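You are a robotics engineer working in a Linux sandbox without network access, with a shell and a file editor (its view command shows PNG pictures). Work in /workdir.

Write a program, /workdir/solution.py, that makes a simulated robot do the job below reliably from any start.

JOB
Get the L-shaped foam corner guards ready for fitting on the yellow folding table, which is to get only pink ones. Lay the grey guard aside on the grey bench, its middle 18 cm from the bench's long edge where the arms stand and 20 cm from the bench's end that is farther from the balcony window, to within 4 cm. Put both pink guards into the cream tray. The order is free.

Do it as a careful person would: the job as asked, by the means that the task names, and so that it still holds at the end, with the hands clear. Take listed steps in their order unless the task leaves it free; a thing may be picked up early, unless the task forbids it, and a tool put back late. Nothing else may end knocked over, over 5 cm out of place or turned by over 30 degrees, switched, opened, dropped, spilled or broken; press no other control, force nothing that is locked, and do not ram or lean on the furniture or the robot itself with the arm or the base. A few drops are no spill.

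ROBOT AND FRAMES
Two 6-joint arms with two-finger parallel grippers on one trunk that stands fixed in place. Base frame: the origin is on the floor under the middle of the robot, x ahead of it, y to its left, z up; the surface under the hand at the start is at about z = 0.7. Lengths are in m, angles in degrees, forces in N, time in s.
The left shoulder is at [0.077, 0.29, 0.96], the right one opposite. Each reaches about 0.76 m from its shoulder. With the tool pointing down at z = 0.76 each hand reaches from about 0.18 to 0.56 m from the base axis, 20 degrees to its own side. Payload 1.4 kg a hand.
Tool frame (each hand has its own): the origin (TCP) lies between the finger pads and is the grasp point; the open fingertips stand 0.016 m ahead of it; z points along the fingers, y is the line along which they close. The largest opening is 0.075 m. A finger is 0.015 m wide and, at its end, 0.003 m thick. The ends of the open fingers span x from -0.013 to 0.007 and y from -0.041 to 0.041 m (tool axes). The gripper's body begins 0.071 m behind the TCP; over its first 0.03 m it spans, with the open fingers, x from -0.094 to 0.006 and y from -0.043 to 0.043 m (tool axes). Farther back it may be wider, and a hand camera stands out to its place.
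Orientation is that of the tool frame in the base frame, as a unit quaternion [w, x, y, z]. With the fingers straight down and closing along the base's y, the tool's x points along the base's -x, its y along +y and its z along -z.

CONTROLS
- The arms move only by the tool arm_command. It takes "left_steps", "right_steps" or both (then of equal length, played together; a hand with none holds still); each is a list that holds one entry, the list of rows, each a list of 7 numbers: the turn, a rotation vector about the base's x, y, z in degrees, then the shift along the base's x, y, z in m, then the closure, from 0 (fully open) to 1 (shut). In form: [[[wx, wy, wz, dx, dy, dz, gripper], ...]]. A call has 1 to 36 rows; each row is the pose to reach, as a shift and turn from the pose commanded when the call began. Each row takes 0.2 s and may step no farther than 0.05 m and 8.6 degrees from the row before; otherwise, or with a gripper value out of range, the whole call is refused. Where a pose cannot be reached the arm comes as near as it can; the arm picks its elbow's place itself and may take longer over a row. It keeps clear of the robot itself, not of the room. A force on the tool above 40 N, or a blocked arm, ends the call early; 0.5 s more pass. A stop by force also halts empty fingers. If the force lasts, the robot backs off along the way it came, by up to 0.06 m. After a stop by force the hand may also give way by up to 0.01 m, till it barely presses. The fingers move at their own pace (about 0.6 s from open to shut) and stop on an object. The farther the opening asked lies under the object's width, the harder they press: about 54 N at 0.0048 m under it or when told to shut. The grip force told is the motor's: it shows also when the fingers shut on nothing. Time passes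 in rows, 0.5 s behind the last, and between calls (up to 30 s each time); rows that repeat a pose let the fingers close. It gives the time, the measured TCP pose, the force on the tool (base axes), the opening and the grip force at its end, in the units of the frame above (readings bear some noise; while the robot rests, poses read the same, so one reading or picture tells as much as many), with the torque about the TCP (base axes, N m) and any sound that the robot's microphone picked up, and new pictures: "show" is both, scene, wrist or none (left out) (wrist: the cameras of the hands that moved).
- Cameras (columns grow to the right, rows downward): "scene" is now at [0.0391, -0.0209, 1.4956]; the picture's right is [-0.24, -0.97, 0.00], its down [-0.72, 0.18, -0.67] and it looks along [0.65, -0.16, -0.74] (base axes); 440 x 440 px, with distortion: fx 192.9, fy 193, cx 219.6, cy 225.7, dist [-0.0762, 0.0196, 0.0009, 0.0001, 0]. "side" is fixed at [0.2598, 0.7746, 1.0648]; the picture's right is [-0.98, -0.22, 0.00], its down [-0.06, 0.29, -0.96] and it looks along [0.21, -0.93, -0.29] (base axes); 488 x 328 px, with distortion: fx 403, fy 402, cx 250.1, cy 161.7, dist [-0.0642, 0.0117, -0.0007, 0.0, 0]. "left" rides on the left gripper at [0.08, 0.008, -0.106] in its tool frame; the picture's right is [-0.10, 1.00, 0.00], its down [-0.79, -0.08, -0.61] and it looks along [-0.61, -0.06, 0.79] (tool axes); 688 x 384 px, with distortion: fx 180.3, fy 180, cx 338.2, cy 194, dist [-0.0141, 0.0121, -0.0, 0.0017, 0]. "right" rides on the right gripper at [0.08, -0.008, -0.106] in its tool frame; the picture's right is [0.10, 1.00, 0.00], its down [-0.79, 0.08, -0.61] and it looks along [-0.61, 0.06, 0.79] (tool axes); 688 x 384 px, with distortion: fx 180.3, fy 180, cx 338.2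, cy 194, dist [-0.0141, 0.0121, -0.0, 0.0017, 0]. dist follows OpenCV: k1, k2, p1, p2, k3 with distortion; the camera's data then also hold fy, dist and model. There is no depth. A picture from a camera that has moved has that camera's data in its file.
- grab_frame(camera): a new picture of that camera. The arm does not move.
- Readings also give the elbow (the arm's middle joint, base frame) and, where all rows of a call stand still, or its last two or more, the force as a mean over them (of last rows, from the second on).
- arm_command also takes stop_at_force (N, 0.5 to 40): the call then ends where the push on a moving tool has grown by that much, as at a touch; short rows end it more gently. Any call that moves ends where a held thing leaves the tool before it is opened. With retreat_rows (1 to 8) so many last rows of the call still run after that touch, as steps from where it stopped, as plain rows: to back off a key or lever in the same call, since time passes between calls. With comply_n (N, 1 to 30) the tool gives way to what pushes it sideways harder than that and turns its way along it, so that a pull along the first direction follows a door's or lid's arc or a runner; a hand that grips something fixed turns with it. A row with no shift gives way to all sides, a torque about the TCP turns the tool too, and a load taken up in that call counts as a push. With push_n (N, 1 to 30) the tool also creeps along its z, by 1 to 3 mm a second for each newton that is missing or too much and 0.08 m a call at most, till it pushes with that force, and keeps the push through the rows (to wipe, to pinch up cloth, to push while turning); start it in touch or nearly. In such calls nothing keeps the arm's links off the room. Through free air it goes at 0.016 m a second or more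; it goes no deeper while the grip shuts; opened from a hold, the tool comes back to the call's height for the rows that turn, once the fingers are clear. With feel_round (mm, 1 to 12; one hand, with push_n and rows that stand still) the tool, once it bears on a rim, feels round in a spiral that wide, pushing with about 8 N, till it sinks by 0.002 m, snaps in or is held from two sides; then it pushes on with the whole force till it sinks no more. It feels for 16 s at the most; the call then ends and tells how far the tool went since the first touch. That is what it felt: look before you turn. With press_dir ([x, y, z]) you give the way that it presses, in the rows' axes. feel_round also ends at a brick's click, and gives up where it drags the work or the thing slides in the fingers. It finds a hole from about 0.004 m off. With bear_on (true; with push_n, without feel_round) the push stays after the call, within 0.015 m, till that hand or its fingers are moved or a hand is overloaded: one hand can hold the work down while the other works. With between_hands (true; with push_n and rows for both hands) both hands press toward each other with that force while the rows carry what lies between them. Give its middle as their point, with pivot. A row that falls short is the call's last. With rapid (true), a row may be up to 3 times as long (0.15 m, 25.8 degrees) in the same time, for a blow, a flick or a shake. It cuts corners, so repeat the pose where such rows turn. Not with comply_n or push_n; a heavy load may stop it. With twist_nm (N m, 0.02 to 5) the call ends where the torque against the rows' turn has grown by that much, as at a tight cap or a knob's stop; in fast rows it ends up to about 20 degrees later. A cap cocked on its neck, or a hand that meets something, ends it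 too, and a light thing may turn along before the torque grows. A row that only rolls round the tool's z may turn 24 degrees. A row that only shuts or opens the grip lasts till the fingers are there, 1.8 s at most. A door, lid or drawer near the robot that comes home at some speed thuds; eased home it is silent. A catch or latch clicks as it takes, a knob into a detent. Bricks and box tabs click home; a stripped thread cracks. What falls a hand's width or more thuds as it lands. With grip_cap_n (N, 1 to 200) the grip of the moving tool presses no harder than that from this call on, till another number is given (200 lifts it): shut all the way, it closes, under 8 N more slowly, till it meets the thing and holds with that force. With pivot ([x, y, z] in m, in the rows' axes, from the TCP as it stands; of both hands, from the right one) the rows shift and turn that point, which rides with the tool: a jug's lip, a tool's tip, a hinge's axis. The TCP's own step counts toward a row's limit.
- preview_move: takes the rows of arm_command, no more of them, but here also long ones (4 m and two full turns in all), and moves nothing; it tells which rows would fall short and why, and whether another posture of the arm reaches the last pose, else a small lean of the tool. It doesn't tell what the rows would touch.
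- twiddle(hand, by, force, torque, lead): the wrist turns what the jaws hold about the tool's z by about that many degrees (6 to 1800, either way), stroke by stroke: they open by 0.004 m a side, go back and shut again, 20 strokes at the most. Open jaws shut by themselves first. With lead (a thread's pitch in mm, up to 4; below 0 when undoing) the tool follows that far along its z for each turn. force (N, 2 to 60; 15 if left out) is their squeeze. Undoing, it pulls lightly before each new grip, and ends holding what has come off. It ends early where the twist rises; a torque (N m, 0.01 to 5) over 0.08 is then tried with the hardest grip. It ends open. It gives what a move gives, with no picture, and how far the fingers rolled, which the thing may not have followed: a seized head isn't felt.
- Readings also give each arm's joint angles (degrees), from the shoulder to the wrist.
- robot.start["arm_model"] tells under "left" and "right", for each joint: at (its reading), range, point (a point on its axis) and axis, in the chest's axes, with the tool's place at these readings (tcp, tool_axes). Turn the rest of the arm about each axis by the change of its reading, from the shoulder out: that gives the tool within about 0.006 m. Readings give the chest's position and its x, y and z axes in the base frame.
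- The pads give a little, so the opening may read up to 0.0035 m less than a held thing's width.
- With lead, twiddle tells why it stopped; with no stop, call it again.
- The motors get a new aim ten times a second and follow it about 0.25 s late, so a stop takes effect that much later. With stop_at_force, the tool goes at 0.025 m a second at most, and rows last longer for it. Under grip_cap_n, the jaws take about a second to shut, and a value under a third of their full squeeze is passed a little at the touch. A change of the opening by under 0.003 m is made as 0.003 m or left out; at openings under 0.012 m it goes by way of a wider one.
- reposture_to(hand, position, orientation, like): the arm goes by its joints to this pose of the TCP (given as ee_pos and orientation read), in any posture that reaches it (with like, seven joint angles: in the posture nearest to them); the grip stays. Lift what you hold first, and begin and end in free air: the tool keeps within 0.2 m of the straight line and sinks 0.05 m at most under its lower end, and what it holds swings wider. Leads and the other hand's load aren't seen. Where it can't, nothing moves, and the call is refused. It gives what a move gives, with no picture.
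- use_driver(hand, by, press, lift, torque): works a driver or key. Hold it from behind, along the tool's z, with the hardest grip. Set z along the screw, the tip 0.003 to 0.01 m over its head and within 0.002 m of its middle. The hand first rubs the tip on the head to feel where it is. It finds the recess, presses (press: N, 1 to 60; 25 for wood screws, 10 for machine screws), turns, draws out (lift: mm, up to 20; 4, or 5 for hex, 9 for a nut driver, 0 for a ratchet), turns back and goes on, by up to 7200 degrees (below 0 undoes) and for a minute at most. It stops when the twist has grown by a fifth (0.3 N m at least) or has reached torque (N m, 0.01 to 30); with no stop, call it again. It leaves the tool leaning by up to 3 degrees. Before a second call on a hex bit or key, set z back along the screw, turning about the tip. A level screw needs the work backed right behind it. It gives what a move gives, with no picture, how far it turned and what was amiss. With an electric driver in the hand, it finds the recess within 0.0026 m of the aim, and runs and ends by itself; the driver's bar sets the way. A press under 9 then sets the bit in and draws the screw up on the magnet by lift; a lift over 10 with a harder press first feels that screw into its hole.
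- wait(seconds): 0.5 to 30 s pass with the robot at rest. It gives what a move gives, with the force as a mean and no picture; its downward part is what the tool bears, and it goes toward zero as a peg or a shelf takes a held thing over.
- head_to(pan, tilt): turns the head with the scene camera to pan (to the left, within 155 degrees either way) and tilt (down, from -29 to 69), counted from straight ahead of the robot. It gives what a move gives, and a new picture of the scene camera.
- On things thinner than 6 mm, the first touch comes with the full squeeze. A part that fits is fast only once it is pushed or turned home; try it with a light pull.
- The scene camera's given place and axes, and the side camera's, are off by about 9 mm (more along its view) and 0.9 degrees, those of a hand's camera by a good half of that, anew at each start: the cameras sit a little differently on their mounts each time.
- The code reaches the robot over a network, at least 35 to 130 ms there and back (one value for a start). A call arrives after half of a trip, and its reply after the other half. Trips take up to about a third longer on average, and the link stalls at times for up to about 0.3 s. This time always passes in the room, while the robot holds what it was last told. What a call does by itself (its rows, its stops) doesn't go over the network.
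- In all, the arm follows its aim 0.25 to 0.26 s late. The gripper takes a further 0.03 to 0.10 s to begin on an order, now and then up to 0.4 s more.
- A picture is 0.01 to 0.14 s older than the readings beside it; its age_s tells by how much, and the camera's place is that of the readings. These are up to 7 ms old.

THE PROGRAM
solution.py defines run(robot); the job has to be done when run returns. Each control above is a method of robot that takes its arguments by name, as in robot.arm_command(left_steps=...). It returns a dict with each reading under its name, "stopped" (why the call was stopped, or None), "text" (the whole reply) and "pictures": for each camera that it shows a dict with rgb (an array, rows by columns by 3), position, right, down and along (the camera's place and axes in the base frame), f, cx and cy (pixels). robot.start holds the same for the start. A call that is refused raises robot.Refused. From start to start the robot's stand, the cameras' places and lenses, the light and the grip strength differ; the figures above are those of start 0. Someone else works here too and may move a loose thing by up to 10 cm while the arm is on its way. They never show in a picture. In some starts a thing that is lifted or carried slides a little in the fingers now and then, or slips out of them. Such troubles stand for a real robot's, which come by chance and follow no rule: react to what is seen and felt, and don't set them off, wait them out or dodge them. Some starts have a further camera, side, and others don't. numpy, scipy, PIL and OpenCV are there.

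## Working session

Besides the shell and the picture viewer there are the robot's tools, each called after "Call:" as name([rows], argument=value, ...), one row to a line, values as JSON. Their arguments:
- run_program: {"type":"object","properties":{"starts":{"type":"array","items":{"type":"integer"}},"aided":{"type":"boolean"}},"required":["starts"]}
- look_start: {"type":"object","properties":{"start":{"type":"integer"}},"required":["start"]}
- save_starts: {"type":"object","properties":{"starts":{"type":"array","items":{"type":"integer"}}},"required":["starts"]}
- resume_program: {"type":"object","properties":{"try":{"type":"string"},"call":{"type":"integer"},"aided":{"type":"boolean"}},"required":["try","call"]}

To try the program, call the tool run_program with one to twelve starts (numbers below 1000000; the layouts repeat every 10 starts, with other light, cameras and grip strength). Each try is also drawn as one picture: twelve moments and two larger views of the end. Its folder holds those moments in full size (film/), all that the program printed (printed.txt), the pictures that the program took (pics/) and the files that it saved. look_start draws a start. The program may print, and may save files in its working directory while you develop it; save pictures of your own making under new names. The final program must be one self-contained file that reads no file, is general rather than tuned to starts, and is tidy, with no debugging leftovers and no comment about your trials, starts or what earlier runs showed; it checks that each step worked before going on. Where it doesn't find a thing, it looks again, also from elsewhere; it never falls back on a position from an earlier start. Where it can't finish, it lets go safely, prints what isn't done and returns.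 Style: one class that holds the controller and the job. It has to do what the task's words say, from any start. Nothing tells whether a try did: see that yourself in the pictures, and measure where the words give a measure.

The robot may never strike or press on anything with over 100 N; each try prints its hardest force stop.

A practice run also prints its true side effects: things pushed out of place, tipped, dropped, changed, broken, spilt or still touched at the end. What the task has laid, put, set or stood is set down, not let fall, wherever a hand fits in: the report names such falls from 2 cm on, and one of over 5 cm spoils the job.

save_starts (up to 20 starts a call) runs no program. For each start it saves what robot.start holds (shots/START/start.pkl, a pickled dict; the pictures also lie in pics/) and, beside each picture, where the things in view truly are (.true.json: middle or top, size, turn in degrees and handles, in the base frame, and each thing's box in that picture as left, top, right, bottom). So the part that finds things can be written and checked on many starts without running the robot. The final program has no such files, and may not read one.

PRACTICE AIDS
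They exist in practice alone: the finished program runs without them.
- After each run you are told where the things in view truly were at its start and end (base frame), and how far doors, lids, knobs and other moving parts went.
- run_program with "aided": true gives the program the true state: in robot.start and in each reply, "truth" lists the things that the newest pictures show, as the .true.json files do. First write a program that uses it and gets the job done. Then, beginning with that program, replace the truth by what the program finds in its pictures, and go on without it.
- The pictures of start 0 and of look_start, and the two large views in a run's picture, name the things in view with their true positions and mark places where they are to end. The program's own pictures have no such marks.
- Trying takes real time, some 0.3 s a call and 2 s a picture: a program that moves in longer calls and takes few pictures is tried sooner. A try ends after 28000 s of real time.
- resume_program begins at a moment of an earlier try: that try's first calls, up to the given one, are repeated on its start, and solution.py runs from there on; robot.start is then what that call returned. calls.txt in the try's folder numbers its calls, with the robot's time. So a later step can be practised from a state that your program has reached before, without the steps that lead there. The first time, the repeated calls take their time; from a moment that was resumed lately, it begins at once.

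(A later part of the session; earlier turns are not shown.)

View /workdir/view/s.png

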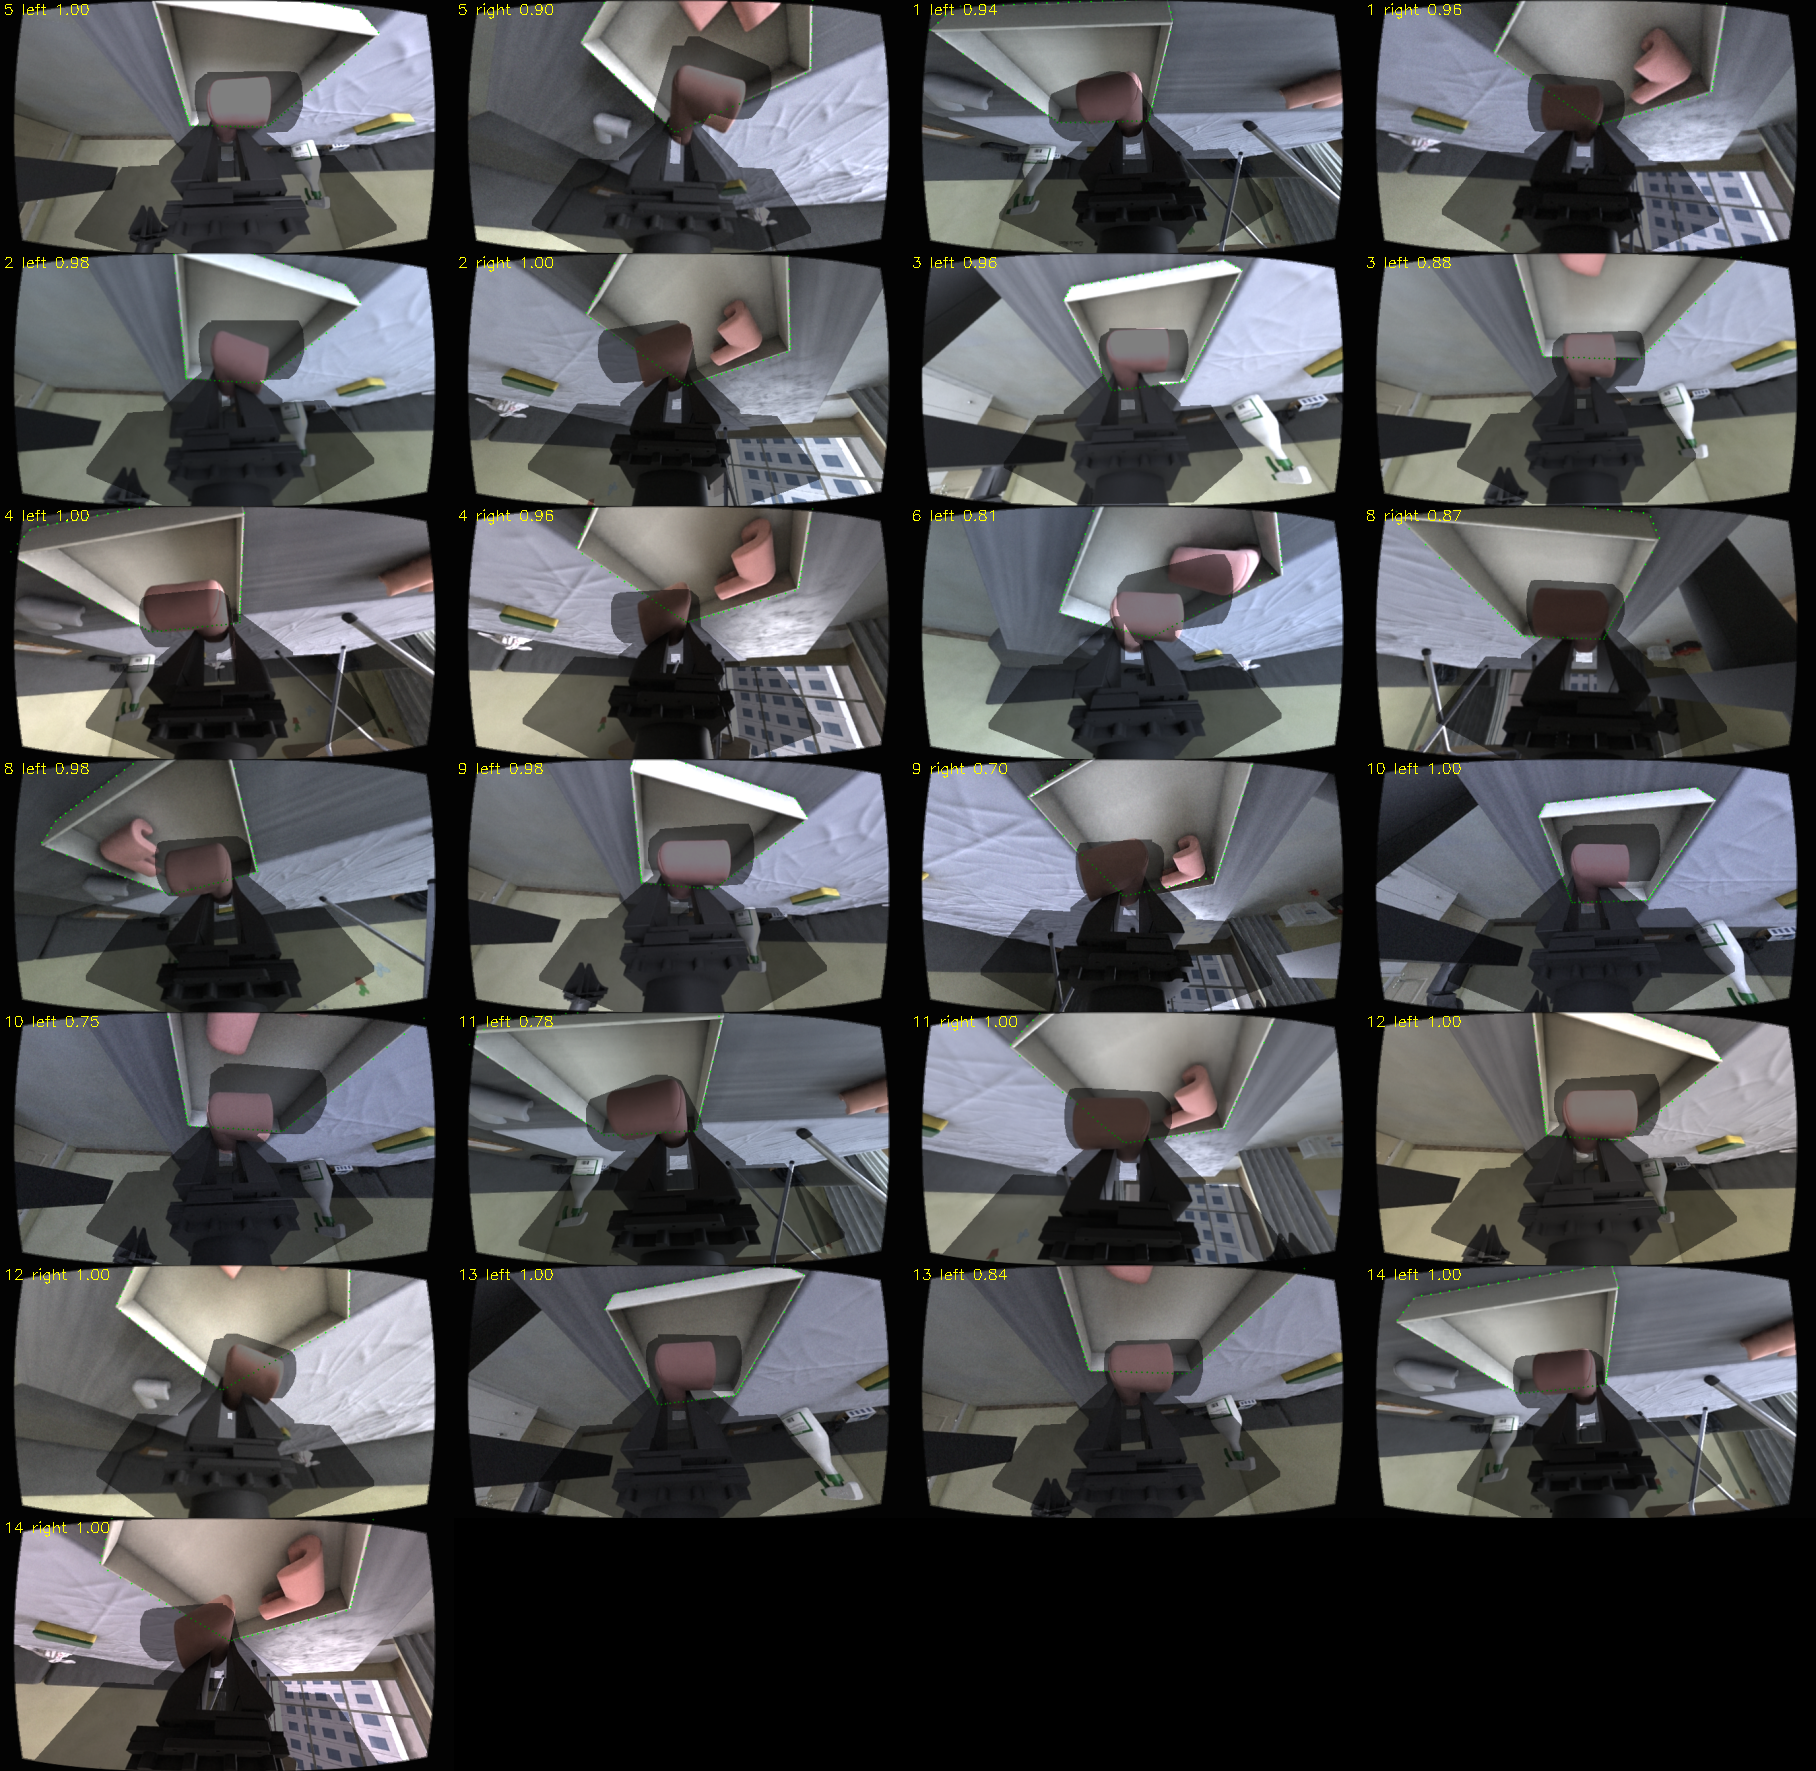

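```bash
cd /workdir && wc -l dev/core.py && cat dev/core.py
```

```text
726 dev/core.py
"""Lay the grey corner guard aside on the bench and put both pink guards into the tray.

The head camera finds the bench, the tray and the guards by their colours and outlines. One guard
is moved at a time, guided by the hand's camera, and the bench is looked over again after each move.
A pose is (x, y, turn) in the base frame; a guard at turn 0 opens toward +x.
"""
import cv2
import numpy as np
from scipy import ndimage
from scipy.spatial.transform import Rotation

UP = np.array([0.0, 0.0, 1.0])
TOP = 0.70

# Sizes of the things. SECTION is the cut through a guard's leg, as (inward, up).
BENCH = np.array([0.29, 1.21])
TRAY, RIM = np.array([0.17, 0.19]), 0.035
APEX, BEVEL, LEG, WIDE, TALL = -0.0392, 0.0097, 0.0657, 0.0348, 0.034
SECTION = np.array([[34.8, 27.2], [27, 34], [17.2, 33.6], [9.3, 30.7], [2.8, 25.3],
                    [0, 17], [1, 7.6], [7.5, 0.2], [17.2, 0], [22.4, 8]]) / 1000

# The grey guard's place, from the bench's near edge and its right end: the window is on the left.
ASIDE = np.array([0.18, 0.20])
ASIDE_TOLERANCE = 0.028

# The hand in tool axes; a finger's y counts from its pad.
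FINGERTIP = np.array([[8, 0.4, 16], [8, 3.4, 16], [-2, 0.4, 16], [9, 7.4, -12], [9, 0.4, -12], [-25, 0.4, -12]]) / 1000
FINGER = np.vstack([FINGERTIP, [[x, y, -0.057] for x in (-0.05, 0.02) for y in (0, 0.028)]])
PALM = np.array([[x, y, z] for x in (-0.094, 0.02) for y in (-0.06, 0.06) for z in (-0.09, -0.06)])

# A guard is held across one leg. A grip is (hand, leg, flip, lean).
GRIP_AT, GRIP_HEIGHT, GRIP_FORCE = np.array([0.0106, 0.0252]), 0.022, 9
FULL_OPEN, PICK_OPEN, DROP_OPEN, HELD = 0.075, 0.066, 0.046, (0.010, 0.042)
LEANS = np.radians([10, 15, 20, 25, 30])
CARRY = 0.065

# Colour mixes, and for each kind of outline the mix that is higher inside and the weight of plain shading.
LIGHT, RED, YELLOW = np.array([1, 1, 1]) / 3, np.array([1, -1, 0]), np.array([0, 1, -1])
CONTRAST = {"pink": (2 * RED, 0.2), "grey in tray": (-3 * YELLOW, 0.5), "grey": (0.4 * LIGHT, 0.6),
            "tray": (3 * YELLOW + 0.5 * LIGHT, 0), "fingers": (-LIGHT, 0)}
HEAD_VIEWS = [(-8, 55), (-25, 50), (10, 50), (-8, 42), (-8, 66)]
ROUNDS = 20


class GuardSorter:
    def __init__(self, robot):
        self.robot = robot
        self.reading = robot.start
        self.aim = {hand: self.tool(hand) for hand in ("left", "right")}
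        self.gap = {hand: FULL_OPEN for hand in self.aim}
        self.arms = {hand: self.arm_geometry(robot.start, hand) for hand in self.aim}
        self.mount = {}
        self.head_offset = np.zeros(3)
        self.bench = self.tray = self.grey = self.slipped = None
        self.pinks = []
        self.guard_shape = [
            np.c_[self.on_leg(leg, np.r_[np.maximum(SECTION[:, 0], BEVEL), np.full(len(SECTION), LEG)], np.tile(SECTION[:, 0], 2)),
                  np.tile(SECTION[:, 1], 2)] for leg in (1, -1)]
        self.guard_outline = np.vstack([
            self.on_leg(leg, [0.006, 0.026, 0.046, LEG, LEG, LEG], [0, 0, 0, 0, WIDE / 2, WIDE]) for leg in (1, -1)])

    # Geometry on the bench

    @staticmethod
    def to_world(pose, points):
        pose = np.asarray(pose)
        c, s = np.cos(pose[..., 2, None]), np.sin(pose[..., 2, None])
        x, y = points[..., 0], points[..., 1]
        return np.stack([pose[..., 0, None] + c * x - s * y, pose[..., 1, None] + s * x + c * y], -1)

    @staticmethod
    def to_local(pose, points):
        c, s = np.cos(pose[2]), np.sin(pose[2])
        return (points - pose[:2]) @ np.array([[c, -s], [s, c]])

    @staticmethod
    def apart(first, second):
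        return np.linalg.norm(first[..., :2] - second[..., :2], axis=-1)

    @staticmethod
    def turned(first, second):
        return np.abs(np.angle(np.exp(1j * (first[..., 2] - second[..., 2]))))

    @staticmethod
    def on_leg(leg, along, inward):
        along, inward = np.broadcast_arrays(along, inward)
        return np.stack([APEX + (along + inward) / np.sqrt(2), leg * (along - inward) / np.sqrt(2)], -1)

    @staticmethod
    def box_shape(size, height):
        return [np.array([[x * size[0], y * size[1], z] for x in (-0.5, 0.5) for y in (-0.5, 0.5) for z in (0, height)])]

    def stand(self, pose, points):
        return np.c_[self.to_world(pose, points), points[:, 2] + TOP]

    def box_distance(self, pose, size, points):
        beyond = np.abs(self.to_local(pose, points)) - np.asarray(size) / 2
        return np.linalg.norm(np.maximum(beyond, 0), axis=-1) + np.minimum(beyond.max(-1), 0)

    def guard_distance(self, pose, points):
        local = self.to_local(pose, points)
        legs = [np.r_[self.on_leg(leg, LEG / 2, WIDE / 2), leg * np.pi / 4] for leg in (1, -1)]
        return np.minimum(*[self.box_distance(leg, (LEG, WIDE), local) for leg in legs])

    def in_tray(self, pose):
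        return self.box_distance(self.tray, TRAY, self.to_world(pose, self.guard_outline)).max() < 0.008

    def aside(self):
        return np.r_[self.to_world(self.bench, (ASIDE - BENCH / 2)[None])[0], self.bench[2]]

    # Pictures

    @staticmethod
    def make_view(picture, shift):
        lens = np.array([[picture["f"], 0, picture["cx"]], [0, picture.get("fy", picture["f"]), picture["cy"]], [0, 0, 1]])
        rgb = cv2.undistort(picture["rgb"].astype(np.float32) + 6, lens, np.array(picture.get("dist", np.zeros(5)), float))
        seen = cv2.erode(np.uint8(rgb.min(2) > 5.9), np.ones((5, 5)), borderValue=0) > 0
        eye = np.array(picture["position"]) + shift
        axes = np.array([picture["right"], picture["down"], picture["along"]], float).T
        return dict(rgb=np.maximum(rgb, 6), seen=seen, lens=lens, eye=eye, axes=axes, pivot=eye)

    @staticmethod
    def project(view, points):
        local = (points - view["eye"]) @ view["axes"]
        return (local / np.maximum(local[..., 2:], 1e-3)) @ view["lens"][:2].T

    @staticmethod
    def cast(view, points, height):
        eye = view["eye"]
        return eye[:2] + (points - eye)[:, :2] * ((height - eye[2]) / (points[:, 2:] - eye[2]))

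    @staticmethod
    def sample(image, pixels):
        return cv2.remap(np.float32(image), np.float32(np.clip(pixels, -1e4, 1e4)), None, cv2.INTER_LINEAR)

    def flat_pixels(self, view, frame, xs, ys, height=TOP):
        """Pixels of a level grid, with its rows along ys and its columns along xs."""
        grid = np.stack(np.meshgrid(xs, ys), -1)
        return self.project(view, np.dstack([self.to_world(frame, grid), np.full(grid.shape[:2], height)]))

    def cover(self, view, parts, grow):
        mask = np.zeros(view["seen"].shape, np.uint8)
        for part in parts:
            corners = np.clip(self.project(view, part), -5000, 5000)
            cv2.fillConvexPoly(mask, cv2.convexHull(np.int32(np.round(corners))), 1)
        return cv2.dilate(mask, np.ones((2 * grow + 1,) * 2)) > 0

    def silhouette(self, view, shape, pose, grow):
        return self.cover(view, [self.stand(pose, part) for part in shape], grow)

    def add_features(self, view):
        """Make maps in which each kind of thing stands out, with the bench's top as the neutral colour."""
        pixels = self.flat_pixels(view, self.bench, *np.linspace(-0.45, 0.45, 60) * BENCH[:, None])
        shown = self.sample(view["seen"], pixels) > 0.99
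        colours = self.sample(cv2.GaussianBlur(view["rgb"], (0, 0), 2), pixels)[shown] if shown.any() else view["rgb"][view["seen"]]
        tint = cv2.GaussianBlur(view["rgb"], (0, 0), 0.8) / np.median(colours, 0)
        tone = np.log(tint)
        view["features"] = {
            "pink": np.clip(np.minimum(tone @ RED, 0.7 * tint @ RED) / 0.1, 0, 2.2),
            "tray": np.clip(tint @ YELLOW / 0.05, -1, 3),
            "grey in tray": -tone @ YELLOW / 0.04,
            "grey": tone @ LIGHT / 0.15}
        view["pink"] = cv2.dilate(np.uint8(view["features"]["pink"] > 1.3), np.ones((3, 3))) > 0
        return view

    @staticmethod
    def masked(view, usable):
        return dict(view, seen=view["seen"] & usable)

    def search(self, view, shape, kind, frame, span, turns, cell=0.003):
        """Find the pose near frame at which the shape stands out best from a band around it."""
        height = TOP + TALL / 2
        radius = int((np.linalg.norm(shape[0][:, :2], axis=1).max() + 0.06) / cell)
        count = np.int32(np.asarray(span) / cell)
        pixels = self.flat_pixels(view, frame, *[np.arange(-n - radius, n + radius + 1) * cell for n in count], height)
        weight, value = self.sample(view["seen"], pixels), self.sample(view["features"][kind], pixels)
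        value -= np.sum(value * weight) / (weight.sum() + 1e-6)
        layers = weight, weight * value, weight * value ** 2
        best = -1.0, frame
        for turn in turns:
            inner = np.zeros((2 * radius + 1,) * 2, np.uint8)
            for part in shape:
                shadow = self.to_local(frame, self.cast(view, self.stand(frame + [0, 0, turn], part), height))
                cv2.fillConvexPoly(inner, cv2.convexHull(np.int32((shadow / cell + radius) * 16)), 1, shift=4)
            band = (cv2.distanceTransform(1 - inner, cv2.DIST_L2, 5) < 0.012 / cell) & (inner == 0)
            sums = np.array([[cv2.matchTemplate(layer, np.float32(region / max(region.sum(), 1)), cv2.TM_CCORR)
                              for region in (inner, band)] for layer in layers])
            share = np.maximum(sums[0], 1e-3)
            mean = sums[1] / share
            scatter = np.maximum(sums[2] / share - mean ** 2, 0).sum(0)
            step = mean[0] - mean[1]
            score = step / np.sqrt(step ** 2 + 2 * scatter + 1) * np.minimum(share[0] / 0.6, 1) * np.minimum(share[1] / 0.35, 1)
            row, column = np.unravel_index(score.argmax(), score.shape)
            if score[row, column] > best[0]:
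                place = self.to_world(frame, (np.array([[column, row]]) - count) * cell)[0]
                best = float(score[row, column]), np.r_[place, frame[2] + turn]
        return best

    def contour(self, view, shape, pose):
        """Points and tangents, in the shape's own frame, along its outline as the camera sees it."""
        shadows = [np.float32(self.cast(view, self.stand(pose, part), TOP)) for part in shape]
        points, tangents = [], []
        for index, part in enumerate(shape):
            corners = cv2.convexHull(shadows[index], returnPoints=False).ravel()
            loop = part[np.r_[corners, corners[0]]]
            lengths = np.linalg.norm(np.diff(loop, axis=0), axis=1) + 1e-9
            ends = np.cumsum(lengths)
            marks = (np.arange(80) + 0.5) / 80 * ends[-1]
            side = np.searchsorted(ends, marks)
            along = (loop[side + 1] - loop[side]) / lengths[side, None]
            spots = loop[side + 1] - along * (ends[side] - marks)[:, None]
            keep = np.ones(len(spots), bool)
            for other in shadows[:index] + shadows[index + 1:]:
                hull = cv2.convexHull(other)
                keep &= [cv2.pointPolygonTest(hull, spot, True) < -0.001 for spot in self.cast(view, self.stand(pose, spots), TOP).tolist()]
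            points.append(spots[keep])
            tangents.append(along[keep])
        return np.vstack(points), np.vstack(tangents)

    def edges(self, view, points, ahead, mix, shade, reach):
        """Look across an outline for its edges: their pixels, normals, trust and which are in sight."""
        pixels = self.project(view, points)
        along = self.project(view, ahead) - pixels
        along /= np.linalg.norm(along, axis=1, keepdims=True) + 1e-9
        normal = along[:, ::-1] * [-1, 1]
        offsets = np.arange(-reach - 2, reach + 2.1, 0.5)
        line = pixels[:, None] + offsets[:, None] * normal[:, None]
        colours = np.mean([self.sample(view["rgb"], line + k * along[:, None]) for k in range(-2, 3)], 0)
        slope = -2 * ndimage.gaussian_filter1d(colours, 1.6, axis=1, order=1, mode="nearest") / (colours.mean(1, keepdims=True) + 1)
        seen = self.sample(view["seen"], line) > 0.99
        strength = seen * (np.maximum((slope * mix[..., None, :]).sum(-1), 0) + shade * np.abs(slope @ LIGHT))
        peak = 4 + (strength * (1 - 0.5 * (offsets / (reach + 2)) ** 2))[:, 4:-4].argmax(1)
        before, top, after = (strength[np.arange(len(peak)), peak + k] for k in (-1, 0, 1))
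        shift = np.clip(0.5 * (before - after) / (before - 2 * top + after - 1e-9), -1, 1)
        shown = seen[:, np.abs(offsets) <= 2].all(1)
        trust = np.clip(top / 0.06, 0, 1) * (top >= np.maximum(before, after)) * shown
        return pixels + (offsets[peak] + 0.5 * shift)[:, None] * normal, normal, trust, shown

    def placed(self, view, pose, points, change):
        """The points of a thing at pose after a change: (x, y, turn) of the thing, (rise, roll, pitch) of the bench."""
        change = np.atleast_2d(change)
        spots = np.dstack([self.to_world(pose + change[:, :3], points), points[:, 2] + TOP + change[:, 3:4]])
        tilts = Rotation.from_rotvec(np.c_[change[:, 4:], np.zeros(len(change))]).as_matrix()
        return view["pivot"] + (spots - view["pivot"]) @ tilts.transpose(0, 2, 1)

    def fit(self, view, pose, outline, spread, reach, change=np.zeros(6)):
        """Fit a change (see placed) of about the size of spread to the edges within reach pixels.

        Returns the share of the outline that lies on edges, the pose and the levelled view.
        """
        spread = np.asarray(spread) + 1e-7
        state = change / spread
        for reach in np.round(np.linspace(reach, 2, 5)):
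            points, tangents, mix, shade = outline(pose + (state * spread)[:3])
            spots, ahead = (self.placed(view, pose, points + k * tangents, state * spread)[0] for k in (0, 1e-4))
            found, normal, trust, shown = self.edges(view, spots, ahead, mix, shade, reach)
            for _ in range(4):
                trials = (state + 1e-3 * np.eye(7, 6, -1)) * spread
                misses = ((self.project(view, self.placed(view, pose, points, trials)) - found) * normal).sum(2)
                miss, slopes = misses[0], (misses[1:] - misses[0]) * 1e3
                weight = trust / (1 + (miss / (0.25 * reach + 0.3)) ** 2) * 25 / max(shown.sum(), 25)
                state = state - np.linalg.solve(slopes * weight @ slopes.T + np.eye(6), slopes @ (weight * miss) + state)
        quality = np.sum(trust * (np.abs(miss) < 1.5)) / max(shown.sum(), 0.4 * len(points))
        change = state * spread
        back = Rotation.from_rotvec([*change[4:], 0]).inv().as_matrix()
        eye = view["pivot"] + back @ (view["eye"] - view["pivot"]) - change[3] * UP
        return quality, pose + change[:3], dict(view, eye=eye, axes=back @ view["axes"], rise=change[3])

    def scan(self, view, pose, outline, spread):
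        """Like fit, but from the likeliest of many changes, drawn ever closer round the best so far."""
        tone = np.log(cv2.GaussianBlur(view["rgb"], (0, 0), 1.0))
        points, tangents, mix, shade = (part[::2] if np.ndim(part) and len(part) > 3 else part for part in outline(pose))
< truncated lines 275-445 >
...e(self, pose, grip, lift=0):
        _, leg, flip, lean = grip
        xy = self.to_world(pose, (GRIP_AT * [1, leg])[None])[..., 0, :]
        place = np.concatenate([xy, np.full(xy.shape[:-1] + (1,), TOP + GRIP_HEIGHT + lift)], -1)
        return place, self.tool_axes(pose[..., 2] + leg * np.pi / 4 + flip * np.pi, lean)

    def reach_margin(self, hand, place, axes):
        """How far, in metres or their like, the arm stays from its full stretch and its wrist's limits."""
        arm = self.arms[hand]
        wrist = place + axes @ arm["wrist"] - arm["base"]
        radius = np.linalg.norm(wrist[..., :2], axis=-1)
        out = wrist * [1, 1, 0] / radius[..., None]
        pitch = np.arctan2(axes[..., 2, 2], (axes[..., 2] * out).sum(-1))
        ahead = radius - arm["shoulder"] - arm["link"] * np.cos(pitch)
        rise = wrist[..., 2] - arm["link"] * np.sin(pitch)
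        span = np.hypot(ahead, rise)
        corner = np.arccos(np.clip((span ** 2 + arm["fore"] ** 2 - arm["upper"] ** 2) / (2 * span * arm["fore"]), -1, 1))
        bend = np.arctan2(rise, ahead) - corner - pitch
        side = np.cross(UP, out)
        roll = np.arctan2((axes[..., 0] * side).sum(-1), (axes[..., 1] * side).sum(-1))
        return np.minimum.reduce([arm["upper"] + arm["fore"] - 0.006 - span, span - 0.2,
                                  0.15 * (arm["bend"] - bend), 0.1 * (arm["roll"] - np.abs(roll))])

    def grip_margin(self, pose, grip):
        return np.minimum(*[self.reach_margin(grip[0], *self.grip_pose(pose, grip, lift)) for lift in (0, CARRY)])

    # Planning

    def clearance(self, poses, points, others):
        spots = self.to_world(poses, points)
        gaps = [np.abs(self.box_distance(self.tray, TRAY, spots))] + [self.guard_distance(other, spots) for other in others]
        return np.minimum.reduce(gaps).min(-1)

    def pose_grid(self, frame, xs, ys, turns=24):
        grid = np.stack(np.meshgrid(xs, ys, np.arange(turns) * 2 * np.pi / turns), -1).reshape(-1, 3)
        return np.c_[self.to_world(frame, grid[:, :2]), grid[:, 2] + frame[2]]

    def tray_spots(self, others):
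        """Free poses in the tray and their merit; the first guard keeps to one side to leave room."""
        poses = self.pose_grid(self.tray, np.arange(-0.045, 0.046, 0.005), np.arange(-0.055, 0.056, 0.005))
        room = self.clearance(poses, self.guard_outline, others)
        keep = (self.box_distance(self.tray, TRAY, self.to_world(poses, self.guard_outline)).max(-1) < 0) & (room > 0.004)
        first = not any(self.in_tray(other) for other in others)
        merit = 4 * np.minimum(room, 0.015) + (0.6 * self.apart(poses, self.tray) if first else np.minimum(room, 0.03))
        return poses[keep], merit[keep]

    def bench_spots(self, poses, others):
        outline = self.to_world(poses, self.guard_outline)
        room = np.minimum.reduce([self.clearance(poses, self.guard_outline, others),
                                  self.box_distance(self.tray, TRAY, outline).min(-1),
                                  -self.box_distance(self.bench, BENCH, outline).max(-1) - 0.015])
        return poses[room > 0.005], room[room > 0.005]

    def aside_spots(self, others):
        offsets = np.arange(-0.025, 0.026, 0.005)
        poses, room = self.bench_spots(self.pose_grid(self.aside(), offsets, offsets), others)
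        miss = self.apart(poses, self.aside())
        keep = miss < ASIDE_TOLERANCE - 0.002
        return poses[keep], 2 * (np.minimum(room, 0.015) - miss)[keep]

    def ease(self, poses, grip, gap, others):
        """Merit of a grip at these poses: reach to spare and room for the fingers."""
        along, side = np.meshgrid([0.038, 0.053, 0.068], [-gap / 2 - 0.007, -gap / 2, gap / 2, gap / 2 + 0.007])
        room = self.clearance(poses, self.on_leg(grip[1], along.ravel(), WIDE / 2 + side.ravel()), others)
        reach = self.grip_margin(poses, grip)
        return np.where(reach > 0, np.minimum(reach, 0.025) + 2 * np.minimum(room, 0.012), -np.inf)

    def pick_ease(self, poses, grip, others):
        return self.ease(poses, grip, PICK_OPEN, others) - 0.01 * grip[3] - 0.005 * grip[2]

    def best_spot(self, spots, grip, guard, others):
        poses, merit = spots
        if not len(poses):
            return -np.inf, None
        score = merit + self.ease(poses, grip, DROP_OPEN, others) - 0.004 * self.turned(poses, guard)
        return score.max(), poses[score.argmax()]

    def plan(self, guard, spots, others):
        """A grip and where to set the guard down: on one of the spots, or on the way there for a better grip."""
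        grips = [(hand, leg, flip, lean) for hand in self.arms for leg in (1, -1) for flip in (0, 1) for lean in LEANS]
        picks = {grip: ease for grip in grips if np.isfinite(ease := self.pick_ease(guard, grip, others))}
        ends = {grip: end for grip in grips if np.isfinite((end := self.best_spot(spots, grip, guard, others))[0])}
        if not picks or not ends:
            return None
        options = [(picks[grip] + score, grip, spot) for grip, (score, spot) in ends.items() if grip in picks]
        grid = self.pose_grid(self.bench, np.arange(-0.09, 0.091, 0.015), np.arange(-0.5, 0.5, 0.02), 12)
        poses, room = self.bench_spots(grid, others)
        onward = np.max([self.pick_ease(poses, grip, others) + score for grip, (score, _) in ends.items()], 0)
        direct = max((option[0] for option in options), default=-np.inf)
        if direct < onward.max() - 0.035:
            better = onward > direct + 0.02
            stops = poses[better], (onward + np.minimum(room, 0.04) - 0.02 * self.apart(poses, guard))[better]
            relays = [(picks[grip] + stop[0], grip, stop[1]) for grip in picks
                      if np.isfinite((stop := self.best_spot(stops, grip, guard, others))[0])]
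            options = relays or options
        return max(options, key=lambda option: option[0])[1:] if options else None

    # Motion

    def tool(self, hand):
        w, x, y, z = self.reading[hand + "_orientation"]
        return np.array(self.reading[hand + "_ee_pos"]), Rotation.from_quat([x, y, z, w]).as_matrix()

    def move(self, hand, path, step, **options):
        """Go through the (place, axes) of path in steps of this length; False if the move was stopped."""
        origin, facing = place, axes = self.aim[hand]
        rows = []
        for next_place, next_axes in path:
            turn = Rotation.from_matrix(next_axes @ axes.T).as_rotvec()
            count = int(np.ceil(max(1, np.linalg.norm(next_place - place) / step, np.degrees(np.linalg.norm(turn)) / 7)))
            for share in np.arange(1, count + 1) / count:
                total = Rotation.from_rotvec(share * turn) * Rotation.from_matrix(axes @ facing.T)
                rows.append([*total.as_rotvec(degrees=True), *(place + share * (next_place - place) - origin),
                             1 - self.gap[hand] / FULL_OPEN])
            place, axes = next_place, next_axes
        if len(rows) > 35:
            halfway = (origin + rows[34][3:6], Rotation.from_rotvec(rows[34][:3], degrees=True).as_matrix() @ facing)
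            return self.send(hand, rows[:35], halfway) and self.move(hand, path[-1:], step, **options)
        return self.send(hand, rows, (place, axes), **options)

    def send(self, hand, rows, end, **options):
        self.reading = self.robot.arm_command(**{hand + "_steps": [np.array(rows + rows[-1:]).tolist()]}, **options)
        self.aim[hand] = self.tool(hand) if self.reading["stopped"] else end
        return not self.reading["stopped"]

    def settle(self, hand, place, axes, step=0.015, **options):
        """Move so that the measured tool, which trails its command, comes to the place."""
        return self.move(hand, [(place + self.aim[hand][0] - self.tool(hand)[0], axes)], step, **options)

    def set_gap(self, hand, gap, **options):
        self.gap[hand] = gap
        self.move(hand, [self.aim[hand]] * 2, 1, **options)

    def raise_hand(self, hand, height):
        place, axes = self.aim[hand]
        self.move(hand, [(place + height * UP, axes)], 0.02)

    def park(self, hand):
        side = 1 if hand == "left" else -1
        home = np.array([0.22, side * 0.55, TOP + 0.25])
        place, axes = self.aim[hand]
        if np.linalg.norm(place - home) > 0.01:
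            path = [(home, self.tool_axes(side * np.radians(55), LEANS[1]))]
            if place[2] < TOP + 0.13:
                path.insert(0, (np.r_[place[:2] + 0.12 * (self.arms[hand]["base"] - place)[:2], TOP + 0.14], axes))
            self.move(hand, path, 0.045)

    # The job

    def holding(self, hand):
        return self.gap[hand] == 0 and HELD[0] < self.reading[hand + "_opening"] < HELD[1]

    def let_go(self, hand, gap):
        self.set_gap(hand, gap)
        if self.reading[hand + "_opening"] < gap - 0.006:
            self.set_gap(hand, gap)
        if self.aim[hand][0][2] < TOP + 0.08:
            self.raise_hand(hand, 0.07)

    def approach(self, kind, guard, grip, others):
        """Come down over a guard, looking on the way. Returns its pose and the bench's height, or None."""
        hand = grip[0]
        self.gap[hand] = PICK_OPEN
        place, axes = self.grip_pose(guard, grip, 0.12)
        back = (self.arms[hand]["base"] - place) * [1, 1, 0]
        back /= np.linalg.norm(back)
        if not self.move(hand, [(place + 0.05 * back, axes)], 0.045):
            return None
        place, axes = self.grip_pose(guard, grip, 0.08)
        if not self.move(hand, [(place + 0.02 * back, axes)], 0.03, show="wrist"):
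            return None
        seen = self.sight_guard(hand, kind, guard, 0.05, others)
        if seen is None:
            return None
        pose, rise = seen
        offset = self.head_offset + (pose - guard) * [1, 1, 0]
        if np.linalg.norm(offset) < 0.045:
            self.head_offset = offset
        if self.apart(pose, guard) > 0.025 or self.turned(pose, guard) > 0.35 or self.grip_margin(pose, grip) < -0.004:
            return None
        if not self.settle(hand, *self.grip_pose(pose, grip, 0.038 + rise), show="wrist"):
            return None
        seen = self.sight_guard(hand, kind, pose, 0.02, [other + pose - guard for other in others])
        return seen if seen is not None and self.apart(seen[0], pose) < 0.015 else None

    def pick(self, pose, grip, rise):
        hand = grip[0]
        place, axes = self.grip_pose(pose, grip, rise)
        for _ in range(2):
            free = self.settle(hand, place, axes)
            miss = np.linalg.norm(self.tool(hand)[0] - place)
            if miss < 0.004 or not free:
                break
        if free and miss < 0.01:
            self.set_gap(hand, 0, grip_cap_n=GRIP_FORCE)
        if not self.holding(hand):
            self.let_go(hand, PICK_OPEN)
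        return self.holding(hand)

    def carry(self, pose, grip, rise, **options):
        hand = grip[0]
        return self.holding(hand) and self.move(hand, [self.grip_pose(pose, grip, CARRY + rise)], 0.025, **options) and self.holding(hand)

    def lower(self, pose, grip, rise):
        hand = grip[0]
        for lift in (0.04, 0.0):
            if self.holding(hand):
                self.settle(hand, *self.grip_pose(pose, grip, lift + rise))
        if self.holding(hand) and self.tool(hand)[0][2] > TOP + GRIP_HEIGHT + rise + 0.004:
            self.settle(hand, *self.grip_pose(pose, grip, rise))
        return self.holding(hand)

    def transfer(self, kind, guard, grip, spot, others):
        """Move one guard. Whatever goes amiss, the hand ends empty and above the things."""
        hand = grip[0]
        if hand not in self.mount:
            self.calibrate(hand)
        seen = self.approach(kind, guard, grip, others)
        if seen is None:
            self.raise_hand(hand, 0.03)
            return
        pose, rise = seen
        if not self.pick(pose, grip, rise):
            return
        shift = (pose - guard) * [1, 1, 0]
        target, into_tray = spot + shift, self.in_tray(spot)
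        arrived = self.carry(pose, grip, rise) and self.carry(target, grip, rise, show="wrist" if into_tray else "none")
        if arrived and into_tray:
            tray = self.sight_tray(hand, self.tray + shift, target)
            arrived = tray is not None
            if arrived:
                target = np.r_[self.to_world(tray, self.to_local(self.tray, spot[None, :2]))[0], spot[2] + tray[2] - self.tray[2]]
        if not arrived:
            target = pose
            self.carry(target, grip, rise)
        self.slipped = None if self.lower(target, grip, rise) else (kind, others)
        self.let_go(hand, DROP_OPEN)

    def open_moves(self):
        """The guards that are not in their places, as (kind, pose), the next to be moved first."""
        moves = [("pink", pink) for pink in sorted(self.pinks, key=lambda pink: self.apart(pink, self.tray)) if not self.in_tray(pink)]
        if self.grey is not None and self.apart(self.grey, self.aside()) > ASIDE_TOLERANCE:
            moves.insert(0, ("grey", self.grey))
        return moves

    def guards(self):
        return self.pinks + ([] if self.grey is None else [self.grey])

    def next_move(self):
        """Plan the next move. A guard that slipped out of the fingers is taken up again and set down properly."""
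        moves = self.open_moves()
        if self.slipped:
            kind, untouched = self.slipped
            fallen = [guard for guard in self.guards() if (guard is self.grey) == (kind == "grey")]
            fallen.sort(key=lambda guard: -min((self.apart(guard, other) for other in untouched), default=0))
            moves = [(kind, guard) for guard in fallen[:1]] + moves
        for kind, guard in moves:
            others = [other for other in self.guards() if other is not guard]
            plan = self.plan(guard, self.aside_spots(others) if kind == "grey" else self.tray_spots(others), others)
            if plan:
                return kind, guard, *plan, others
        return None

    def report(self):
        if self.tray is None:
            print("Not done: the bench or the tray was not found.")
            return
        problems = [f"the {kind} guard at {np.round(guard[:2], 2)} is not in its place" for kind, guard in self.open_moves()]
        problems += ["the grey guard was not found"] * (self.grey is None) + ["a pink guard was not found"] * (2 - len(self.pinks))
        print("Not done: " + "; ".join(problems) + "." if problems else "Done: the grey guard lies aside and both pink guards are in the tray.")

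    def run(self):
        self.survey()
        for _ in range(ROUNDS):
            move = None if self.tray is None else self.next_move()
            if move is None:
                break
            self.transfer(*move)
            self.survey()
        self.report()


def run(robot):
    GuardSorter(robot).run()
```

```bash
cd /workdir && cat dev/wrap.py && cat dev/data.py && ls dev runs
```

```text
# ---- development wrapper ----
import pickle, sys, time as _time
_log = []
_dbg = None


def _p(*a):
    print(*a, file=_dbg, flush=True)


class _Robot:
    def __init__(self, robot):
        self._r = robot
        self.start = robot.start
        self.Refused = robot.Refused

    def __getattr__(self, name):
        def call(**kw):
            stack = []
            f = sys._getframe(1)
            while f and len(stack) < 6:
                if f.f_code.co_name not in ("send", "move", "call", "wrapped", "run", "settle"): stack.append(f.f_code.co_name)
                f = f.f_back
            r = getattr(self._r, name)(**kw)
            tag = "/".join(stack[:2])
            _log.append((tag, dict(r), None))
            for h in ("left", "right"):
                if h + "_steps" in kw:
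                    _p(f"{len(_log):3d} {r['t']:6.1f} {tag:22s}{h:6s}", np.round(r[h + "_ee_pos"], 4), r[h + "_force"], r[h + "_opening"], r[h + "_grip_force"], r["stopped"] or "")
            if name != "arm_command": _p(f"{len(_log):3d} {r['t']:6.1f} {name}", kw)
            extra = [l for l in r["text"].split("\n") if not l.startswith(("t:", "left_", "right_", "chest", "head", "truth")) and "joints allow" not in l]
            if extra: _p("     TEXT", [e[:150] for e in extra])
            if "truth" in r and name == "head_to":
                for t in r["truth"]:
                    if "guard" in t["name"] and "yaw" in t: _p("      truth", t["name"], t.get("centre"), round(t["yaw"] + 90, 1), t["tilt"])
            return r
        return call


def _fmt(x):
    if isinstance(x, np.ndarray) and x.shape == (3,): return f"[{x[0]:.4f} {x[1]:.4f} {np.degrees(x[2]):.1f}]"
    if isinstance(x, (tuple, list)): return "(" + ", ".join(_fmt(y) for y in x) + ")"
    if isinstance(x, dict): return f"rise {1000 * x['rise']:.1f}" if "rise" in x else "{}"
    if isinstance(x, (float, np.floating)): return f"{x:.3f}"
    return str(x)


def _trace(name, show=lambda self, a, r: _fmt(r)):
    inner = getattr(GuardSorter, name)

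    def wrapped(self, *a, **k):
        state = dict(bench=self.bench, tray=self.tray, grey=self.grey, pinks=list(self.pinks), mount=dict(self.mount), offset=self.head_offset, n=len(_log))
        r = inner(self, *a, **k)
        if name in ("sight_guard", "sight_tray", "transfer", "survey"): _events.append((name, state, a, r))
        _p("      >", name, show(self, a, r))
        return r
    setattr(GuardSorter, name, wrapped)


_events = []


def run(robot):
    global _dbg
    _dbg = open("debug.txt", "w")
    _trace("refine", lambda s, a, r: a[2] + " " + _fmt(r))
    _trace("spot", lambda s, a, r: a[2] + " " + _fmt(r))
    _trace("sight_guard", lambda s, a, r: "guess " + _fmt(a[2]) + " -> " + _fmt(r))
    _trace("sight_tray", lambda s, a, r: "guess " + _fmt(a[1]) + " -> " + _fmt(r))
    _trace("calibrate", lambda s, a, r: np.round(s.mount[a[0]] * 1000, 1))
    _trace("next_move", lambda s, a, r: _fmt(r and r[:4]))
    _trace("transfer", lambda s, a, r: f"slipped {bool(s.slipped)}")
    _trace("survey", lambda s, a, r: f"bench {_fmt(s.bench)} tray {_fmt(s.tray)} grey {_fmt(s.grey)} pinks {_fmt(s.pinks)} offset {np.round(s.head_offset * 1000)}")
    try:
        GuardSorter(_Robot(robot)).run()
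    finally:
        pickle.dump([("start", dict(robot.start), None)] + _log, open("log.pkl", "wb"))
        pickle.dump(_events, open("events.pkl", "wb"))
import sys,glob,pickle,time; sys.path.insert(0,'dev')
import numpy as np
np.set_printoptions(precision=3,suppress=True,linewidth=170)
class R: pass
def runs(pat='runs/00[56]_start*'):
    for d in sorted(glob.glob(pat),key=lambda s:(s.split('_')[0],int(s.split('start')[1]))):
        yield d,pickle.load(open(d+'/log.pkl','rb'))
def truth(r):
    T={'pink':[]}
    for t in r['truth']:
        if 'yaw' not in t: continue
        c=t.get('centre') or t['top']; p=np.array([c[0],c[1],np.radians(t['yaw']+90)])
        k={'grey bench':'bench','guard tray':'tray','corner guard':'pink','spare corner guard':'grey'}.get(t['name'])
        if k=='pink': T[k].append(p)
        elif k: T[k]=p
    return T
def diff(a,b):
    d=a-b; return np.r_[d[:2]*1000,np.degrees(np.angle(np.exp(1j*d[2])))].round(1)
import cv2
def transfers(L):
    cur=None; T=None
    for tag,r,aim in L:
        if tag=='survey': T=truth(r)
        if tag=='high':
            if cur: yield cur
            hand=[h for h in ('left','right') if h in r['pictures']][0]
            cur=dict(hand=hand,T=T)
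        if cur is not None and tag not in cur: cur[tag]=r; cur[tag+'_aim']=aim
    if cur: yield cur
def draw(j,v,shape,pose,img=None,col=(0,255,0),spacing=0.003):
    if img is None: img=np.uint8((v['rgb']*1.4).clip(0,255)).copy()
    pts,_=j.contour(v,shape,pose,spacing)
    for p in j.project(v,j.stand(pose,pts)):
        if np.abs(p).max()<5000: cv2.circle(img,tuple(np.int32(p.round())),0,col,-1)
    return img
dev:
core.py
ctrl.py
data.py
kin.py
mounts.pkl
sheet.py
t1.py
t10.py
t11.py
t12.py
t13.py
t14.py
t15.py
t16.py
t17.py
t18.py
t2.py
t3.py
t4.py
t5.py
t6.py
t7.py
t8.py
t9.py
vis.py
wrap.py

runs:
002_start1
003_start0
004_start1
004_start10
004_start11
004_start12
004_start2
004_start3
004_start4
004_start5
004_start6
004_start7
004_start8
004_start9
005_start5
006_start1
006_start10
006_start11
006_start12
006_start13
006_start14
006_start2
006_start3
006_start4
006_start6
006_start8
006_start9
007_start0
007_start1
007_start11
007_start12
007_start14
007_start15
007_start16
007_start17
007_start18
007_start3
007_start5
007_start7
```

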